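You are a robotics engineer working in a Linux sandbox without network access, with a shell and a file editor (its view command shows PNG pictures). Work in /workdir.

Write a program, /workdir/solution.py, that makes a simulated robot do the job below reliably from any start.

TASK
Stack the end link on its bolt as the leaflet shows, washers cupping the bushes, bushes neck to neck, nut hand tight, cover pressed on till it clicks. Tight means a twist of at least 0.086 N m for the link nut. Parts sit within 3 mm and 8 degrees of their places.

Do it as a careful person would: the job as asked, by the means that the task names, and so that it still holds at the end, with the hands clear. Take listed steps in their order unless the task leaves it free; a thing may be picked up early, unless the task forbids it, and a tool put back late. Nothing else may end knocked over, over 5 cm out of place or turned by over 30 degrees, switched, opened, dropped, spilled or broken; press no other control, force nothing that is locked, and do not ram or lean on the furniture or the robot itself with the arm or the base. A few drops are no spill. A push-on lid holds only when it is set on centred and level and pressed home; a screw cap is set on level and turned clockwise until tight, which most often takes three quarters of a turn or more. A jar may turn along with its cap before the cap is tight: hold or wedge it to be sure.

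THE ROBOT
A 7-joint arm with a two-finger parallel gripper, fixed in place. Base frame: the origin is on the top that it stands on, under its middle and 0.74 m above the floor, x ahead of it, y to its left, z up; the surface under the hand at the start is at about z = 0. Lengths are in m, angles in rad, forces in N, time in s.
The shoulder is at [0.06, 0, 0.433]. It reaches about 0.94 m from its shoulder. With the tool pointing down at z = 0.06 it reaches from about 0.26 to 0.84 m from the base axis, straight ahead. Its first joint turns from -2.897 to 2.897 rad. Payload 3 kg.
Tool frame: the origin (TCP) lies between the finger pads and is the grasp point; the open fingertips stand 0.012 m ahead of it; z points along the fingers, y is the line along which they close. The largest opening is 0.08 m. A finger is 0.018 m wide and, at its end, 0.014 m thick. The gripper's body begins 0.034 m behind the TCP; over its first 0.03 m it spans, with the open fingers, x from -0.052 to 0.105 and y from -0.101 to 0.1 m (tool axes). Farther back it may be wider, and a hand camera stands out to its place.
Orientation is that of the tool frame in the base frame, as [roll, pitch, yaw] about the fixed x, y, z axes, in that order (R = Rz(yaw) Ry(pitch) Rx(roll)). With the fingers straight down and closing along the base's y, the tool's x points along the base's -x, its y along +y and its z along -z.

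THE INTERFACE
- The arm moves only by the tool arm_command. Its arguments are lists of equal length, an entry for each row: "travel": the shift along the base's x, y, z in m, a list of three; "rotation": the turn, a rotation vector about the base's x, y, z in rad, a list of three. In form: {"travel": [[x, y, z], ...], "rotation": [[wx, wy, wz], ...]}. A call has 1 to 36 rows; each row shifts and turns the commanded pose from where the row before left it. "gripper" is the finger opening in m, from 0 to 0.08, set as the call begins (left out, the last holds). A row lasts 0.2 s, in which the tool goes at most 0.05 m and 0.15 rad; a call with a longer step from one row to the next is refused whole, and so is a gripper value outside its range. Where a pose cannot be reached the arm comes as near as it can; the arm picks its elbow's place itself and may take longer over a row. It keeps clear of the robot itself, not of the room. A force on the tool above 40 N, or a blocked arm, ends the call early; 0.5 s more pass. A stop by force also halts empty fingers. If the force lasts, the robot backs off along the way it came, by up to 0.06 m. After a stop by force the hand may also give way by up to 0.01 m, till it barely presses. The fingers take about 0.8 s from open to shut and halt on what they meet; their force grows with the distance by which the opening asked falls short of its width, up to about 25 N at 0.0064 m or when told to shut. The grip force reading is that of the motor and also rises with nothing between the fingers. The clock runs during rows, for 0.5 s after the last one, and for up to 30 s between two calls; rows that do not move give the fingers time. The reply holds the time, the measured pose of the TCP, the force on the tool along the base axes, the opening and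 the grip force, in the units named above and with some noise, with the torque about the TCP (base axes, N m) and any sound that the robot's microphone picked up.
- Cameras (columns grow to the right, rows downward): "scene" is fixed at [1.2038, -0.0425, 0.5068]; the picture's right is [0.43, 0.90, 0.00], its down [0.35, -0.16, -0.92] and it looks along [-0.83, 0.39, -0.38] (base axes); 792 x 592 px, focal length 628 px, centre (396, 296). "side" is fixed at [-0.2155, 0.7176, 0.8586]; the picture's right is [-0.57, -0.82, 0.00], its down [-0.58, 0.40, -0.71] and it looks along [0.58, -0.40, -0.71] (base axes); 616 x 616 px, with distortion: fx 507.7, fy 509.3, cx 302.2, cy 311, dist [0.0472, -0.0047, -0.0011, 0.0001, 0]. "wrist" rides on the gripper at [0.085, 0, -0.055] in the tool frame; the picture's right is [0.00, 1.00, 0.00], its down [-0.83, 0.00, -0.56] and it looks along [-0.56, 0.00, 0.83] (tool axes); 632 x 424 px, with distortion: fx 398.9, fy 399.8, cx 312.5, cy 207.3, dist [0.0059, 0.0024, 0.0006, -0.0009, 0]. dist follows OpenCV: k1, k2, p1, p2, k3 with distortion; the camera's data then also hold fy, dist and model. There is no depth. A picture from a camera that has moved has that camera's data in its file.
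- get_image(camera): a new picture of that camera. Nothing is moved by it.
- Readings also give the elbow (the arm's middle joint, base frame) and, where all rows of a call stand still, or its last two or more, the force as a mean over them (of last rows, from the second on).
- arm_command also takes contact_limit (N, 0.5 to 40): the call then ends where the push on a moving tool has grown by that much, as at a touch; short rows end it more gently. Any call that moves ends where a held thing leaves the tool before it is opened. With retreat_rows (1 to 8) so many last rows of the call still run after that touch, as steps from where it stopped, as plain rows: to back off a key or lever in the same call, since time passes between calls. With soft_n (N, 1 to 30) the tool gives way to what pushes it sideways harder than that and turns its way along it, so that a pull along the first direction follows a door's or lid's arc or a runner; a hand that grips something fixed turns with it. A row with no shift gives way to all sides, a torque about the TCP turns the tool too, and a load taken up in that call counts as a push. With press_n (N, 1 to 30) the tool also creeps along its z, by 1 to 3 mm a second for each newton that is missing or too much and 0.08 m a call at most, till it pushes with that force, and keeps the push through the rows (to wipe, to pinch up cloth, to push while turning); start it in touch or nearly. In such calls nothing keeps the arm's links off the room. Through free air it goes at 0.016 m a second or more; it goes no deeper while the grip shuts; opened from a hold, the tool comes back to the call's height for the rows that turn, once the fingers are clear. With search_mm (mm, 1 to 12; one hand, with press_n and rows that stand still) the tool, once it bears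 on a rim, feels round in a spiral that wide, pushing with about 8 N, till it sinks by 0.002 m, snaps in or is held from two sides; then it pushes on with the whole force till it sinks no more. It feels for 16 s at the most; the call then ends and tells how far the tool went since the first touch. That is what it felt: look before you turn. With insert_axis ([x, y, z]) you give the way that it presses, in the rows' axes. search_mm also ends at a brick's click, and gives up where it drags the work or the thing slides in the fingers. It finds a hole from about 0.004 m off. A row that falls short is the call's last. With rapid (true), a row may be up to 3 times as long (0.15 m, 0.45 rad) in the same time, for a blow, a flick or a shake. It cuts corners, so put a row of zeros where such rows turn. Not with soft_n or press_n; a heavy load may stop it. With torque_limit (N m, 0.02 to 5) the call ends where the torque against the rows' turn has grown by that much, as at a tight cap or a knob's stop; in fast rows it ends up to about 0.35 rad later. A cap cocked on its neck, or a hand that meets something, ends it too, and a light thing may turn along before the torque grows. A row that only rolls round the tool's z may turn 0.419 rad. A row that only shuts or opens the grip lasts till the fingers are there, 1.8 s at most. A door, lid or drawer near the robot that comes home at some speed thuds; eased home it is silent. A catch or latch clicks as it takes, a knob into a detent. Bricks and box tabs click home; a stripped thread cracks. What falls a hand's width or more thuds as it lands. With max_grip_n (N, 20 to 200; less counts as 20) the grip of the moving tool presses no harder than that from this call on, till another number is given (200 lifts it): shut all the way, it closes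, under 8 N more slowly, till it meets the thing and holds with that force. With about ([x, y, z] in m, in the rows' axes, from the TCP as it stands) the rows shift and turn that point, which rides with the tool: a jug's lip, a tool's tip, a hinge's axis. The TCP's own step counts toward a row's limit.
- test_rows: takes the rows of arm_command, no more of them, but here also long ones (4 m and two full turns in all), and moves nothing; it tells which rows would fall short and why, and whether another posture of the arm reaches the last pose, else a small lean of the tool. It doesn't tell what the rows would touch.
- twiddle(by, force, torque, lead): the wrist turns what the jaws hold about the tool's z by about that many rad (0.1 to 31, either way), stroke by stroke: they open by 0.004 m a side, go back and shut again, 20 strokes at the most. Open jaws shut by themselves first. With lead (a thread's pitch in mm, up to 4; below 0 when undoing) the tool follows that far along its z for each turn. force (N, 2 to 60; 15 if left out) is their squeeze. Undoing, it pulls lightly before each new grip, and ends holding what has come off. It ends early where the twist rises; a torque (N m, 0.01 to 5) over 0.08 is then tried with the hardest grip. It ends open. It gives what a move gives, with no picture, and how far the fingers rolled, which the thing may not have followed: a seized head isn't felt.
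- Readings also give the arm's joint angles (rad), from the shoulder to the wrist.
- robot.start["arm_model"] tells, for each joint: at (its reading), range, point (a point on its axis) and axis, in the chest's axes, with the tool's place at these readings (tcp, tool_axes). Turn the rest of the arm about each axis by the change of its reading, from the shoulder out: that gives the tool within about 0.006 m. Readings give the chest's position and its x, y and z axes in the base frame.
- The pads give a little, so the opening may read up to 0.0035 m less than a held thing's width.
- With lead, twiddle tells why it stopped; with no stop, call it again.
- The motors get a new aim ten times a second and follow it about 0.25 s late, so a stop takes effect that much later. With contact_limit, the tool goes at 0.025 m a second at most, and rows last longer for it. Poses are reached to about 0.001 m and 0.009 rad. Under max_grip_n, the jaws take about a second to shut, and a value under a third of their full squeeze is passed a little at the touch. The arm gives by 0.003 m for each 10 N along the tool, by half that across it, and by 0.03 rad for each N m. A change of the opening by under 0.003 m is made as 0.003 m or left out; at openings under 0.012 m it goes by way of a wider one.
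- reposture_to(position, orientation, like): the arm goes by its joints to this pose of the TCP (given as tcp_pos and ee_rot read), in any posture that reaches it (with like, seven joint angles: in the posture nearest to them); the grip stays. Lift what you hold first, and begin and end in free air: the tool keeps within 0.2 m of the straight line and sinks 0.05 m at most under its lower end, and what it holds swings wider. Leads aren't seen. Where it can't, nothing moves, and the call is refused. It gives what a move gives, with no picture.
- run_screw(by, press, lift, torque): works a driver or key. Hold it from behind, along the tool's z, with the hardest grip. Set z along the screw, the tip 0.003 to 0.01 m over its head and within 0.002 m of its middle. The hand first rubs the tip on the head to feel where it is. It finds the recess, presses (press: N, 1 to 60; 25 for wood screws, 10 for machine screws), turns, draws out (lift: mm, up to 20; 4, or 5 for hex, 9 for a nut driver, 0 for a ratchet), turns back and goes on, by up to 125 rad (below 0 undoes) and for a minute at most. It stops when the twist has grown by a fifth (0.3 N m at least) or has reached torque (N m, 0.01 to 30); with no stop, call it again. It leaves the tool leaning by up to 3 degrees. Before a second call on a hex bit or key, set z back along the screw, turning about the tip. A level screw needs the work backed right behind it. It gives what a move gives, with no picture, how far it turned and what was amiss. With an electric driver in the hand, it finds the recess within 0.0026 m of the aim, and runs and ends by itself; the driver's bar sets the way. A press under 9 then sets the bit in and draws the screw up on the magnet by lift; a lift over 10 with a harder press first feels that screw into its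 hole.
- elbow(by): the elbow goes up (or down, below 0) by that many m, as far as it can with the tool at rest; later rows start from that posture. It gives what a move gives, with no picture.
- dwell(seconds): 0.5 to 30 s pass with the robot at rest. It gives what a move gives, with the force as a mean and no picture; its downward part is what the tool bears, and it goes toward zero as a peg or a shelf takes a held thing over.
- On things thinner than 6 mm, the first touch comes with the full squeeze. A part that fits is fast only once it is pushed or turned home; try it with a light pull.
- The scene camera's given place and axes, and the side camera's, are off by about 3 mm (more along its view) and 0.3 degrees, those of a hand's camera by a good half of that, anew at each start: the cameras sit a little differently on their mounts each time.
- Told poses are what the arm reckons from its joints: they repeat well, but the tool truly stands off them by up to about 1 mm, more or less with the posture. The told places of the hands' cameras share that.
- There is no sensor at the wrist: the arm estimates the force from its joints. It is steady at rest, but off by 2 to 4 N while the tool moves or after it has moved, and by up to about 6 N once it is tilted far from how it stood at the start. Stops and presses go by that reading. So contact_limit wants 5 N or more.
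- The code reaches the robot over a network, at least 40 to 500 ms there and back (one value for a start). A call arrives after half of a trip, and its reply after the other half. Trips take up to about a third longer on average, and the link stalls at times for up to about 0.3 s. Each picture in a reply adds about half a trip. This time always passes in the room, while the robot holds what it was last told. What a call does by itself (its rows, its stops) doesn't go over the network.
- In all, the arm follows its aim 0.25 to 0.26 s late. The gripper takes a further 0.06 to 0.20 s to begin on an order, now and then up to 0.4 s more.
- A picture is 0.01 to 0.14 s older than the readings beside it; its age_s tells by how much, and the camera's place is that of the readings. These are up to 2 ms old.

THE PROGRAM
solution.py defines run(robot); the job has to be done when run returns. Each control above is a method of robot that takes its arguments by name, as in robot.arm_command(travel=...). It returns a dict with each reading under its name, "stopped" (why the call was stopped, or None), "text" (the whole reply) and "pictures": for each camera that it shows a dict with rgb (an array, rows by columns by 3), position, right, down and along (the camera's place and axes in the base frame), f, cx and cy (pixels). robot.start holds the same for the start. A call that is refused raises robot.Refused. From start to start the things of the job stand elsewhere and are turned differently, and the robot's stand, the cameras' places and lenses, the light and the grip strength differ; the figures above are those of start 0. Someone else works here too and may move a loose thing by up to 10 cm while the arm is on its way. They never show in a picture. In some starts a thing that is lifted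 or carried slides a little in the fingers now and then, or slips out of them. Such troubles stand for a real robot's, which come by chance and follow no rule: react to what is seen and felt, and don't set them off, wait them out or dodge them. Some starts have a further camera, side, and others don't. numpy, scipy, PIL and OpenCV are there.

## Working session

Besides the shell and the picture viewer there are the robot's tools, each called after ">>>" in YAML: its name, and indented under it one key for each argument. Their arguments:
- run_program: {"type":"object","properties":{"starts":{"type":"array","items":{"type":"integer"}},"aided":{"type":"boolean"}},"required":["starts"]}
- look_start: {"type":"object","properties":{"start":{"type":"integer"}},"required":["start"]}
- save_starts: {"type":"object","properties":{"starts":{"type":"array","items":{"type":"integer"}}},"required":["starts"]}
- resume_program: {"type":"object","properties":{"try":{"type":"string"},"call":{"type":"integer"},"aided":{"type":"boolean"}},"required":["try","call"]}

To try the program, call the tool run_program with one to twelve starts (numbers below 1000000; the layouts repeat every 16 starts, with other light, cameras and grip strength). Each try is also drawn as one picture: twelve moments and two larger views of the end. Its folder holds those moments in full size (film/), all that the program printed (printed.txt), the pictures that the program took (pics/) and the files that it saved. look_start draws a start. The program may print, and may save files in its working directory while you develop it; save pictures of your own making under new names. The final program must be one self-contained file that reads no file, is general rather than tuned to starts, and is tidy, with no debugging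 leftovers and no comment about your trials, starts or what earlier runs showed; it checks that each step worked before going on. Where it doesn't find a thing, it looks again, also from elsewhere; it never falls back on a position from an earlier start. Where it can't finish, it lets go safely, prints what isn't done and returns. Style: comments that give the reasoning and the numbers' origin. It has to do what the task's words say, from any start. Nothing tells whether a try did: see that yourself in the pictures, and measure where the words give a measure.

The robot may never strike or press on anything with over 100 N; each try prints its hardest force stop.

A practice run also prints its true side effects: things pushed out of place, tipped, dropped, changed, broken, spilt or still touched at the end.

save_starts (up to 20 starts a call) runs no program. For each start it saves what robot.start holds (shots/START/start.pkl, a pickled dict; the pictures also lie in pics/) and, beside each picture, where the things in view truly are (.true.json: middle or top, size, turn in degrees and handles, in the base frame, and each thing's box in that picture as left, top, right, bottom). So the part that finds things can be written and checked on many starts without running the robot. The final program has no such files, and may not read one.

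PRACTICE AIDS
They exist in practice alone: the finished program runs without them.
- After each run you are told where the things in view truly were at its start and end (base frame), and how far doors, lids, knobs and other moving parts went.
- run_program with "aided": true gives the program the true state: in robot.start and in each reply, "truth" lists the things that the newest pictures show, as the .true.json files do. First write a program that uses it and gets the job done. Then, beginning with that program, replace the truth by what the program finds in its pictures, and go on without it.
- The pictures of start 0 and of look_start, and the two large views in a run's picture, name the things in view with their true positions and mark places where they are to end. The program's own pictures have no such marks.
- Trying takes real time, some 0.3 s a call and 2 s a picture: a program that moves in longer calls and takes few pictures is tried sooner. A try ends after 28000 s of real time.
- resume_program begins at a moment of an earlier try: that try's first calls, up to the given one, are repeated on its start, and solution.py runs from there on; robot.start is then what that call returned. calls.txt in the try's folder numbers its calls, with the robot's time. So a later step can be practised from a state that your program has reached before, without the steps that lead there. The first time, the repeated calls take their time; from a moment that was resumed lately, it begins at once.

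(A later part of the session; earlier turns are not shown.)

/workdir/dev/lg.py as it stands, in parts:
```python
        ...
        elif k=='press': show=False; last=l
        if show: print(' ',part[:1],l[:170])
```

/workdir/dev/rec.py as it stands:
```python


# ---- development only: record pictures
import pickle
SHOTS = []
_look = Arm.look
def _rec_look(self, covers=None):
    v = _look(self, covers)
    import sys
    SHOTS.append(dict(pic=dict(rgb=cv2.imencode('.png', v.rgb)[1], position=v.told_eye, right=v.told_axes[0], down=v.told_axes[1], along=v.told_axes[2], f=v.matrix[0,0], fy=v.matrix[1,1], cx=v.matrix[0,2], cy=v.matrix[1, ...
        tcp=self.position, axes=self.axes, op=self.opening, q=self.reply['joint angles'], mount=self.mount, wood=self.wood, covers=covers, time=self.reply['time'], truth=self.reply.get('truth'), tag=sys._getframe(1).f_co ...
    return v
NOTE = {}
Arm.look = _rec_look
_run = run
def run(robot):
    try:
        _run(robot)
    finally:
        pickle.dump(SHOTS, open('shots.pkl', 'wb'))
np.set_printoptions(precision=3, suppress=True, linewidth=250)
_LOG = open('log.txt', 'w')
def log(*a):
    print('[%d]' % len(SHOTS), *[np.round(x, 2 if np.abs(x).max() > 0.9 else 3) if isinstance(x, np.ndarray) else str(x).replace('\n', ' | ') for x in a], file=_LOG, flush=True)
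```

```bash
cd /workdir; python3 - <<'E'
p='/workdir/dev/lg.py'; s=open(p).read()
s=s.replace("        if show: print(' ',part[:1],l[:170])","""        if k=='reply' and ' thud None' in l or 'by the hook' in l or k=='gone': show=False
        if k=='look' and abs(n[10])<1 and n[1]!=2 and n[-1]>1.15: show=False
        if show and (k,l[-60:-8])!=prev: print(' ',part[:1],re.sub(r'\\[ ','[',l)[:150])
        if show: prev=(k,l[-60:-8])""").replace("part=''","part=''; prev=None")
open(p,'w').write(s)
E
python3 dev/lg.py '013*66' '013*75' | cut -c1-150 | head -150
```

```text
== 013_start66
  w [25] DROP [0.507 0.202 0.251]
  b [44] DROP [0.508 0.161 0.25 ]
  b [59] new cover [0.463 -0.074 0.009] 0.96 0.96
  b [62] reply 344.8 [469.5 -118.1 250.9] thud row 8: the held thing left the tool [0.4, 0.4, 0.4] 0.0
  b [62] SETBACK the bush slipped out on the way to the bolt 346.2
  b [81] DROP [0.424 -0.009 0.251]
  w [100] DROP [0.474 0.114 0.25 ]
  w [110] reply 676.8 [306.5 2.5 14.1] None row 8: TOUCH [-0.4, -0.8, -0.3] 0.0422
  w [111] reply 680.7 [306.7 1.8 64.2] None row 11: the held thing left the tool [0.6, 1.2, 0.2] 0.0
  w [111] SETBACK the washer slipped out going up 682.1
  w [121] reply 760.4 [306.1 3. 13.9] None row 9: TOUCH [0.6, 0.2, -0.3] 0.0418
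  w [121] reply 761.7 [306.4 2.9 20. ] None row 2: the force on the tool passed its limit at 40 N (the readings are from after the stop); the c [0.4, 
  w [121] gripped 0.0 27.8 [-0.97 -0. 10.04] level -0.20 [0.4, 0.7, 1.3]
  w [122] SETBACK the washer slipped out of the closing fingers 763.3
  w [132] reply 842.2 [301.2 1.6 14. ] None row 8: TOUCH [-1.8, -0.6, 0.8] 0.0418
  s [141] DROP [0.456 0.009 0.25 ]
  s [150] look 2 spacer [552.6 -80.37 9.9 ] [-0.33 0.184 0.684] [0.666 -0.746 0.034] 0.89 1.59
  s [150] replan twist -0.7 lean 0.10 gap 1
  s [151] gripped 0.0179 40.2 [16.41 -0. 4.7 ] level -1.50 [-0.2, 1.6, 0.3]
  s [152] put down [0.613 0.042 0.03 ] twist 1.2 lean -1.10 level -1.50 gap 28
  s [162] look 2 spacer [587.27 15.69 10.16] [-0.4 0.34 1.3 ] [0.645 0.764 0.017] 0.94 1.24
  s [162] SETBACK the spacer has to be taken another way 1057.5
  s [162] plan spacer 0 [0.587 0.016 0.01 ] twist 1.0 lean -0.70 gap 8 
  s [163] look 1 spacer [587.67 15.87 9.71] [0.402 0.181 -0.45 ] [0.651 0.756 0.065] 0.78 1.08
  s [164] look 2 spacer [587.71 15.85 9.84] [0.042 -0.021 0.133] [0.651 0.757 0.051] 0.83 1.13
  s [165] look 3 spacer [587.46 15.72 10.22] [-0.245 -0.126 0.373] [0.652 0.758 0.01 ] 0.80 1.06
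  s [170] SETBACK the washer can't be reached 1134.8
  s [177] SETBACK the washer can't be reached 1157.1
  s [184] SETBACK the washer can't be reached 1202.0
  s [191] SETBACK the washer can't be reached 1247.1
  s [198] SETBACK the washer can't be reached 1292.0
  s [205] SETBACK the washer can't be reached 1337.0
  s [212] SETBACK the washer can't be reached 1381.9
  s [219] SETBACK the washer can't be reached 1426.9
  s [226] SETBACK the washer can't be reached 1471.9
  s [233] SETBACK the washer can't be reached 1516.8
  s [240] SETBACK the washer can't be reached 1561.1
  s [247] SETBACK the washer can't be reached 1604.6
  s [254] SETBACK the washer can't be reached 1648.3
  s [261] SETBACK the washer can't be reached 1692.6
  s [268] SETBACK the washer can't be reached 1736.5
  s [275] SETBACK the washer can't be reached 1778.1
== 013_start75
  w [25] DROP [0.644 0.289 0.232]
  b [44] DROP [0.464 0.19 0.25 ]
  b [57] reply 328.3 [524.5 113.6 159.1] None row 7: TOUCH [1.2, 0.5, 0.5] 0.029
  b [63] DROP [0.423 -0.072 0.206]
  w [88] reply 531.2 [657.8 320.5 30.6] None row 10: the force on the tool changed by as much as was asked; the commanded pose now lies on the r [1.0,
  w [89] DROP [0.643 0.286 0.25 ]
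  w [98] look 2 washer [642.84 291.8 31.5 ] [-0.155 -0.429 0.832] [0.216 -0.713 -0.667] 0.77 2.22
  w [98] SETBACK the washer has to be taken another way 608.5
  w [100] look 2 washer [643.09 290.55 30.54] [0.12 -0.58 -0.91] [0.201 -0.832 -0.518] 0.98 1.25
  s [110] DROP [0.574 0.182 0.25 ]
  s [119] look 2 spacer [694.81 158.77 10.12] [-0.51 0.39 0.97] [0.3 0.96 0. ] 0.90 1.51
  s [119] SETBACK the spacer has to be taken another way 772.1
  s [119] SETBACK the spacer can't be reached 772.1
  s [128] look 2 spacer [695.49 158.37 9.52] [-0.59 0.38 1.34] [-0.31 -0.95 0.01] 0.94 1.51
  s [128] SETBACK the spacer has to be taken another way 825.8
  s [128] SETBACK the spacer can't be reached 825.8
  s [137] look 2 spacer [694.99 158.54 9.52] [-0.6 0.54 1.27] [-0.31 -0.95 0.01] 0.95 1.65
  s [137] SETBACK the spacer has to be taken another way 881.5
  s [137] SETBACK the spacer can't be reached 881.5
  s [144] plan spacer 0 [0.696 0.159 0.008] twist -0.8 lean 0.30 gap 2 
  s [146] look 2 spacer [694.65 158.54 10.14] [-0.92 0.4 1.49] [0.29 0.96 0.01] 0.98 1.25
  s [146] SETBACK the spacer has to be taken another way 934.0
  s [146] SETBACK the spacer can't be reached 934.0
  s [153] plan spacer 0 [0.696 0.159 0.009] twist -0.8 lean 0.30 gap 3 
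  s [155] look 2 spacer [695.78 158.24 8.89] [0.061 0.161 -0.109] [-0.32 -0.95 0.03] 0.98 1.21
  s [155] SETBACK the spacer has to be taken another way 985.7
  s [155] SETBACK the spacer can't be reached 985.7
  s [164] look 2 spacer [694.87 158.74 10.06] [-1.2 1.46 2.75] [-0.3 -0.95 0.01] 0.95 1.60
  s [164] SETBACK the spacer has to be taken another way 1041.1
  s [164] SETBACK the spacer can't be reached 1041.1
  s [173] look 2 spacer [695.1 158.28 9.24] [-0.429 0.378 0.806] [-0.31 -0.95 0.02] 0.94 1.65
  s [173] SETBACK the spacer has to be taken another way 1095.3
  s [173] SETBACK the spacer can't be reached 1095.3
  s [182] look 2 spacer [695.07 158.45 9.65] [-0.57 0.49 1.23] [-0.3 -0.95 0.01] 0.95 1.63
  s [182] SETBACK the spacer has to be taken another way 1150.8
```

```bash
cd /workdir; ls; ls dev dev/src; wc -l dev/src/*; cat dev/build.sh
```

```text
__pycache__
dev
pics
runs
shots
solution.py
start0
dev:
b1.py
base.py
benches.pkl
build.sh
cam.py
e1.py
e2.py
e3.py
e4.py
e5.py
e6.py
e7.py
e8.py
e9.py
hook_drop.py
inst.py
lg.py
m.png
m2.png
m32.png
m40.png
mos.py
o.png
off.py
rec.py
sc0.png
sc1.png
sc2.png
sc3.png
sh.py
src
src_v1
t1.py
t10.py
t11.py
t12.py
t13.py
t14.py
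t15.py
t16.py
t17.py
t18.py
t19.py
t2.py
t3.py
t4.py
t5.py
t6.py
t7.py
t8.py
t9.py
tru.py

dev/src:
10_view.py
20_fit.py
30_find.py
35_parts.py
40_arm.py
50_plan.py
60_job.py
  130 dev/src/10_view.py
  173 dev/src/20_fit.py
  109 dev/src/30_find.py
  171 dev/src/35_parts.py
  141 dev/src/40_arm.py
  282 dev/src/50_plan.py
  453 dev/src/60_job.py
 1459 total
#!/bin/bash
cd /workdir
if [ "$1" = final ]; then cat dev/src/*.py | grep -v '#D$' > solution.py; else cat dev/src/*.py $1 dev/rec.py > solution.py; fi
python3 -m py_compile solution.py
```

```bash
cd /workdir; cat dev/src/10_view.py dev/src/20_fit.py
```

```text
"""Stack a sway bar end link on its bolt, tighten the nut and press the cover on."""
import cv2
import numpy as np
from scipy.optimize import least_squares
from scipy.spatial.transform import Rotation

MM = 0.001
UP = np.array([0.0, 0.0, 1.0])
SHOULDER = np.array([0.06, 0.0, 0.433])

# Sizes of the kit, measured in wrist pictures and by touch.
BOLT_TOP, BOLT_RADIUS, BOLT_HEAD = 0.1785, 4.75 * MM, 0.034
BOARD_TOP, BOARD_HALF = 0.018, np.array([0.085, 0.06])
SHEET_LEAN, SHEET_HEIGHT = 0.47, 0.265   # the leaflets are 0.297 m sheets that reach 0.265 m high


def unit(v):
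    return v / np.linalg.norm(v, axis=-1, keepdims=True)


def heading(angle):
    """Level unit vector(s) at this angle from the base's x."""
    return np.stack([np.cos(angle), np.sin(angle), np.zeros_like(angle, float)], -1)


def at_height(place, z):
    return np.array([place[0], place[1], z])


def turn(vector):
    return Rotation.from_rotvec(vector).as_matrix()


def grid(*axes):
    """All combinations of the values on the axes, one to a row."""
    return np.stack(np.meshgrid(*axes, indexing="ij"), -1).reshape(-1, len(axes))


def ramp(value, low, high):
    return np.clip((value - low) / (high - low), 0, 1)


def sample(image, pixels):
    """Bilinear values of an image at pixel places given in an array of any shape."""
    flat = np.asarray(pixels, np.float32).reshape(-1, 2)
    padded = np.zeros((-(-len(flat) // 1024) * 1024, 2), np.float32)   # remap takes no long rows
    padded[:len(flat)] = flat
    out = cv2.remap(image, padded.reshape(-1, 1024, 2), None, cv2.INTER_LINEAR,
                    borderMode=cv2.BORDER_REPLICATE)
    return out.reshape(len(padded), -1)[:len(flat)].reshape(np.shape(pixels)[:-1] + image.shape[2:])


# ---------------------------------------------------------------- pictures

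class View:
    """A wrist picture with its camera."""

    def __init__(self, picture, covers):
        """covers are the sets of points whose hulls hide the scene: the fingers and what they hold."""
        self.rgb = picture["rgb"]
        self.told_eye = np.array(picture["position"], float)
        self.told_axes = Rotation.from_matrix([picture[k] for k in ("right", "down", "along")]).as_matrix()
        self.matrix = np.array([[picture["f"], 0, picture["cx"]],
                                [0, picture.get("fy", picture["f"]), picture["cy"]], [0, 0, 1.0]])
        self.dist = np.array(picture.get("dist", np.zeros(5)), float)
        self.smooth = cv2.GaussianBlur(self.rgb.astype(np.float32), (0, 0), 0.8)
        # Log ratios of the channels don't change with brightness, and a colour cast only shifts them.
        log = np.log(self.smooth + 4)
        self.light, self.red, self.yellow = log.mean(2), log[..., 0] - log[..., 1], log[..., 1] - log[..., 2]
        self.correct(np.zeros(6))
        covered = np.pad(np.zeros(np.subtract(self.light.shape, 2), np.uint8), 1, constant_values=1)
        for points in covers:
            cv2.fillConvexPoly(covered, cv2.convexHull(self.project(points).astype(np.int32)), 1)
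        self.open = 1.0 - cv2.dilate(covered, np.ones((5, 5), np.uint8)).astype(np.float32)

    def correct(self, mount):
        """Apply the mount's error: a shift and a turn, in the camera's own axes."""
        self.eye = self.told_eye + mount[:3] @ self.told_axes
        self.axes = turn(mount[3:]) @ self.told_axes

    def project(self, points):
        local = (np.asarray(points) - self.eye) @ self.axes.T
        depth = np.maximum(local[..., 2], 0.01)
        x, y = np.clip(local[..., 0] / depth, -3, 3), np.clip(local[..., 1] / depth, -3, 3)
        k1, k2, p1, p2, k3 = self.dist
        r2 = x * x + y * y
        gain = 1 + r2 * (k1 + r2 * (k2 + r2 * k3))
        bent = np.stack([x * gain + 2 * p1 * x * y + p2 * (r2 + 2 * x * x),
                         y * gain + p1 * (r2 + 2 * y * y) + 2 * p2 * x * y], -1)
        return bent * np.diag(self.matrix)[:2] + self.matrix[:2, 2]

    def rays(self, pixels):
        flat = cv2.undistortPoints(np.array(pixels, float).reshape(-1, 1, 2), self.matrix, self.dist)[:, 0]
        return unit(np.c_[flat, np.ones(len(flat))] @ self.axes)

    def on_level(self, pixels, z):
        """Where the rays of these pixels come down to the height z (far away if they never do)."""
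        rays = self.rays(pixels)
        return self.eye + rays * ((z - self.eye[2]) / np.minimum(rays[:, 2:], -0.01))

    def shows(self, pixels):
        return sample(self.open, pixels) > 0.5

    def classify(self, wood):
        """Soft masks of the materials, from their colours against that of the table's wood.

        Against the wood, yellow is about -0.9 on the bushes, -0.3 on steel and paper, up to +0.1 in
        shadows and +0.2 to +0.4 on brass; the washer board is as yellow as dull brass, but 0.12
        redder. The black parts are at least 0.6 darker than what lies round them, and over 1.3 where
        they mirror the wood; a hard shadow has the wood's colour too, but is 1.2 darker at most.
        """
        red, yellow = self.red - wood[0], self.yellow - wood[1]
        around = cv2.morphologyEx(self.light, cv2.MORPH_CLOSE, np.ones((91, 91), np.uint8))
        blue = ramp(-yellow, 0.42, 0.62)
        black = ramp(around - self.light - 0.5 * ramp(yellow, -0.2, -0.05), 0.45, 0.85) * (1 - blue)
        self.brassiness = yellow - np.maximum(red, 0)
        self.masks = {
            "blue": blue,
            "black": black,
            "brass": ramp(self.brassiness, 0.06, 0.16),
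            "steel": ramp(-yellow, 0.06, 0.18) * (1 - blue),
            "wood": ramp(yellow, -0.16, -0.08),
            "board": ramp(red, 0.05, 0.1) * ramp(yellow, 0, 0.06),
        }


def wood_colour(views):
    """The table fills most of what is yellowish in the pictures (grey is near 0, wood near 0.25)."""
    colours = np.concatenate([np.dstack([v.red, v.yellow])[v.open > 0][::13] for v in views])
    return np.median(colours[colours[:, 1] > 0.5 * np.percentile(colours[:, 1], 85)], axis=0)


# ---------------------------------------------------------------- shapes and their fit to pictures

class Shape:
    """A part that is round about its own z axis, with its origin half way up.

    profile is its half section: corners (radius, z) in mm, out along the foot and back along the top.
    Above the height hexagon its outside has six flats, and radius is half the width across them.
    width is the opening that holding it reads, grip how far along its axis the TCP takes it.
    handicap makes up for a top whose creases are fainter than those of the foot.
    """

    def __init__(self, name, material, profile, width=0.0, grip=0.0, hexagon=np.inf, hidden_below=-1.0, handicap=0.0):
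        self.name, self.material, self.width, self.grip, self.handicap = name, material, width, grip, handicap
        profile = np.array(profile, float)
        self.radius, self.height = MM * profile.max(0)
        self.hexagon, self.hidden_below = MM * hexagon - self.height / 2, MM * hidden_below - self.height / 2
        # A hexagon repeats after 60 degrees; three first guesses at its spin leave it 10 degrees off at most.
        self.spins = [turn(angle * UP) for angle in ((0, 0.35, 0.7) if hexagon < np.inf else (0,))]
        rings = MM * (profile[:, :1, None] * heading(np.arange(48) * np.pi / 24) + profile[:, 1:, None] * UP)
        rings -= self.height / 2 * UP
        rings[..., :2] /= self.flattening(rings)[..., None]
        self.corners = rings.reshape(-1, 3)
        # Where the profile bends by 25 degrees or more, the shading breaks and a crease shows.
        sides = unit(np.roll(profile, -1, 0) - profile)
        sharp = (np.sum(sides * np.roll(sides, 1, 0), 1) < 0.9) & (profile[:, 0] > 0)
        self.ring_points = rings[sharp, 1::2].reshape(-1, 3)
        self.ring_tangents = unit(np.roll(rings, -1, 1) - np.roll(rings, 1, 1) + 1e-12)[sharp, 1::2].reshape(-1, 3)
        # The section, mirrored and with a margin, as a map of depths with 10 cells to the mm.
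        solid = np.zeros((int(1e4 * self.height) + 40, 400), np.uint8)
        cv2.fillPoly(solid, [np.int32(np.round(10 * profile * [side, 1] + [200, 20])) for side in (-1, 1)], 1)
        self.depths = 0.1 * MM * (cv2.distanceTransform(solid, cv2.DIST_L2, 3) - cv2.distanceTransform(1 - solid, cv2.DIST_L2, 3))

    def flattening(self, points):
        """The factor that brings points of the hexagon onto its inner circle; 1 elsewhere and in the bore."""
        angle = np.arctan2(points[..., 1], points[..., 0]) % (np.pi / 3) - np.pi / 6
        return np.where((points[..., 2] > self.hexagon) & (np.hypot(points[..., 0], points[..., 1]) > 6.5 * MM), np.cos(angle), 1)

    def depth(self, points):
        """How far inside the material these points are."""
        radius = np.hypot(points[..., 0], points[..., 1]) * self.flattening(points)
        return sample(self.depths, 1e4 * np.stack([radius, points[..., 2] + self.height / 2], -1) + [200, 20])

    def outline(self, view, position, axes, count=60):
        """Points spread evenly round the hull that the view has of it, and the hull's direction there."""
        pixels = view.project(position + self.corners @ axes.T)
        loop = cv2.convexHull(pixels.astype(np.float32), returnPoints=False)[:, 0]
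        loop = np.r_[loop, loop[0]]
        length = np.r_[0, np.cumsum(np.linalg.norm(np.diff(pixels[loop], axis=0), axis=1) + 1e-6)]
        marks = np.interp(np.arange(count) * length[-1] / count, length, np.arange(len(loop)))
        first, second = self.corners[loop[marks.astype(int)]], self.corners[loop[marks.astype(int) + 1]]
        return first + (marks % 1)[:, None] * (second - first), unit(second - first + 1e-9)

    def creases(self, view, position, axes):
        """The points of its creases that its own body doesn't hide, and their directions."""
        toward = unit((view.eye - position) @ axes - self.ring_points)
        steps = MM * np.r_[0.5, 1, 1.5, 2:10, 10:40:2]
        clear = self.depth(self.ring_points[:, None] + steps[:, None] * toward[:, None]).max(1) < 0.15 * MM
        return self.ring_points[clear], self.ring_tangents[clear]


class Edges:
    """A shape's edge points, each with the likeliest edge of the picture within reach pixels."""

    def __init__(self, view, shape, position, axes, reach, creases=True):
        points, tangents = shape.outline(view, position, axes)
        count = len(points)
        if creases:
            points, tangents = np.concatenate([(points, tangents), shape.creases(view, position, axes)], 1)
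        pixels = view.project(position + points @ axes.T)
        along = unit(view.project(position + (points + 0.1 * MM * tangents) @ axes.T) - pixels + 1e-9)
        normals, outer = np.c_[along[:, 1], -along[:, 0]], np.arange(len(points)) < count   # outward, as the hull runs anticlockwise
        # The hull isn't an edge where it bridges a hollow, and a crease next to the hull is lost in it.
        inward = np.sum((pixels[:count] - pixels[:, None]) * normals[:count], 2).min(1)
        keep = np.where(outer, shape.depth(points) > -0.25 * MM, inward > 2) & (points[:, 2] > shape.hidden_below)
        self.view, self.hull = view, pixels[:count]
        self.points, self.outer, self.normals, pixels = points[keep], outer[keep], normals[keep], pixels[keep]

        offsets = np.arange(-reach - 2.5, reach + 2.51, 0.5)
        lines = pixels[:, None] + offsets[:, None] * self.normals[:, None]
        colour, mask = sample(view.smooth, lines), sample(view.masks[shape.material], lines)
        step = np.linalg.norm(colour[:, 6:-2] - colour[:, 2:-6], axis=2)    # change over 2 px
        leaves = np.clip(mask[:, :-8] - mask[:, 8:], 0, 1)                  # the material ends here
        worth = np.sqrt(step) * np.where(self.outer[:, None], 0.3 + leaves, 1) * np.exp(-0.5 * (offsets[4:-4] / reach) ** 2)
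        before, middle, after = step[:, :-2], step[:, 1:-1], step[:, 2:]
        worth = worth[:, 1:-1] * ((middle >= before) & (middle > after))
        peak = np.arange(len(pixels)), np.argmax(worth, 1)
        fine = 0.25 * (after - before)[peak] / np.maximum((2 * middle - before - after)[peak], 1e-6)
        self.found = pixels + self.normals * (offsets[5:-5][peak[1]] + np.clip(fine, -0.5, 0.5))[:, None]
        self.seen = view.shows(pixels)
        # The grain makes steps of up to about 3 grey levels.
        self.strength = self.seen * (worth[peak] > 0) * ramp(middle[peak], 2, 12)

    def errors(self, position, axes, bias):
        """In pixels; bias is how much wider than life the outline shows."""
        return np.sum((self.view.project(position + self.points @ axes.T) - self.found) * self.normals, 1) + bias * self.outer

    def likeness(self, position, axes):
        """Within the outline, the correlation of the picture's steps with nearness to the shape's edges."""
        middle, spacing = self.hull.mean(0), np.ptp(self.hull, axis=0).max() / 20
        spots = (middle + (self.hull[::2] - middle) * np.linspace(0.1, 0.92, 30)[:, None, None]).reshape(-1, 2)
        spots = spots[self.view.shows(spots)]
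        if len(spots) < 100 or not len(self.points):
            return 0.0
        steps = [sample(self.view.smooth, spots + d) - sample(self.view.smooth, spots - d) for d in np.eye(2)]
        off = spots[:, None] - self.view.project(position + self.points @ axes.T)
        across, along = np.sum(off * self.normals, 2), np.sum(off * self.normals[:, ::-1] * [1, -1], 2)
        near = np.exp(-0.5 * ((across / 1.3) ** 2 + (along / spacing) ** 4).min(1))
        return np.nan_to_num(np.corrcoef(near, np.sum(np.square(steps), (0, 2)) ** 0.25)[0, 1])


class Fit:
    """The pose of a shape that suits the edges in some views best.

    spread holds how far the guess may be off: three shifts and three turns, along the columns of
    frame and about pivot. With mount_spread the error of the camera's mount is fitted too. score is
    the share of the shape's outline that the pictures bear out. merit adds that of its creases and
    the likeness within; it is about 2 for the true pose, and 0.3 or more less for the part upside down.
    """

    def __init__(self, views, shape, position, spread, axes=np.eye(3), frame=np.eye(3), pivot=None,
                 reaches=(10, 5, 3, 2), mount_spread=None):
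        sigma = np.r_[spread, 0.3, np.zeros(6) if mount_spread is None else mount_spread]
        free = np.eye(13)[sigma > 0]
        self.shape, pivot = shape, position if pivot is None else pivot

        def take(x):
            x = x * sigma
            rotation = turn(frame @ x[3:6])
            self.position, self.axes = pivot + frame @ x[:3] + rotation @ (position - pivot), rotation @ axes
            self.bias, self.mount = x[6], x[7:]
            if mount_spread is not None:
                for view in views:
                    view.correct(self.mount)

        def errors(x):
            take(x)
            return np.concatenate([e.errors(self.position, self.axes, self.bias) for e in edges])

        x = np.zeros(13)
        for reach in reaches:
            take(x)
            # Creases lie close together, so they are matched only once the outline sits.
            edges = [Edges(view, shape, self.position, self.axes, reach, creases=reach <= 3) for view in views]
            strength = np.concatenate([e.strength for e in edges])
            slopes = (np.array([errors(x + 1e-3 * d) for d in free]) - errors(x)) / 1e-3
            for _ in range(4):
                # Neighbouring points err together, so each counts as if it were 1.2 px uncertain.
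                misfit = errors(x)
                weighted = slopes * strength / (1 + (misfit / (0.3 * reach)) ** 2) / 1.2 ** 2
                x -= np.linalg.solve(weighted @ slopes.T + np.eye(len(free)), weighted @ misfit + free @ x) @ free
        borne_out = strength * np.exp(-0.5 * (errors(x) / 0.6) ** 2)
        seen, outer = np.concatenate([(e.seen, e.outer) for e in edges], 1)
        self.score = borne_out[outer].sum() / max(seen[outer].sum(), 20)
        facing = [self.axes[:, 2] @ unit(view.eye - self.position) for view in views]
        self.merit = (self.score + borne_out[~outer].sum() / max(seen[~outer].sum(), 10) + shape.handicap * np.mean(facing)
                      + np.mean([e.likeness(self.position, self.axes) for e in edges]))
        self.edges = edges  #D


# The kit's sections, fitted to close wrist pictures. The washer is drawn cup up, the bush neck up.
BOLT = Shape("bolt", "brass", [(0, 0), (4.3, 0), (4.75, 125), (4.75, 176), (3.75, 178.5), (0, 178.5)], hidden_below=50)
WASHER = Shape("washer", "steel", [(5.5, 0), (11, 0), (15.95, 3.5), (15.95, 5.5), (11, 2), (5.5, 2)], 0.0306, 1.75 * MM)
BUSH = Shape("bush", "blue", [(5.4, 1), (6.2, 0), (10.3, 0), (14.9, 3.85), (14.9, 15), (13.9, 16), (8.95, 16), (8.95, 18.3),
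                              (8.4, 19), (6.2, 19), (5.4, 18)], 0.0294, handicap=0.15)
SPACER = Shape("spacer", "black", [(5.5, 0), (8.8, 0), (9.4, 0.6), (9.4, 49.4), (8.8, 50), (5.5, 50)], 0.0189, 15 * MM)
NUT = Shape("nut", "brass", [(5.15, 0), (10.4, 0), (10.4, 1.6), (8.5, 2.7), (8.5, 10), (7.5, 11), (5.15, 11)], 0.0166, MM, 2.5)
COVER = Shape("cover", "black", [(10.5, 0), (12.7, 0), (12.7, 11.3), (10.9, 15), (6, 16.8), (0, 17.4), (0, 15), (10.5, 11)], 0.025)

# The leaflet's order: each part, whether its axis points up or down (0: either), and the height of its seat.
STACK = [(WASHER, 1, 0.034), (BUSH, 1, 0.036), (BUSH, -1, 0.055), (WASHER, -1, 0.0705), (SPACER, 0, 0.076),
         (WASHER, 1, 0.126), (BUSH, 1, 0.128), (BUSH, -1, 0.147), (WASHER, -1, 0.1625), (NUT, 1, 0.168), (COVER, 1, 0.170)]
```

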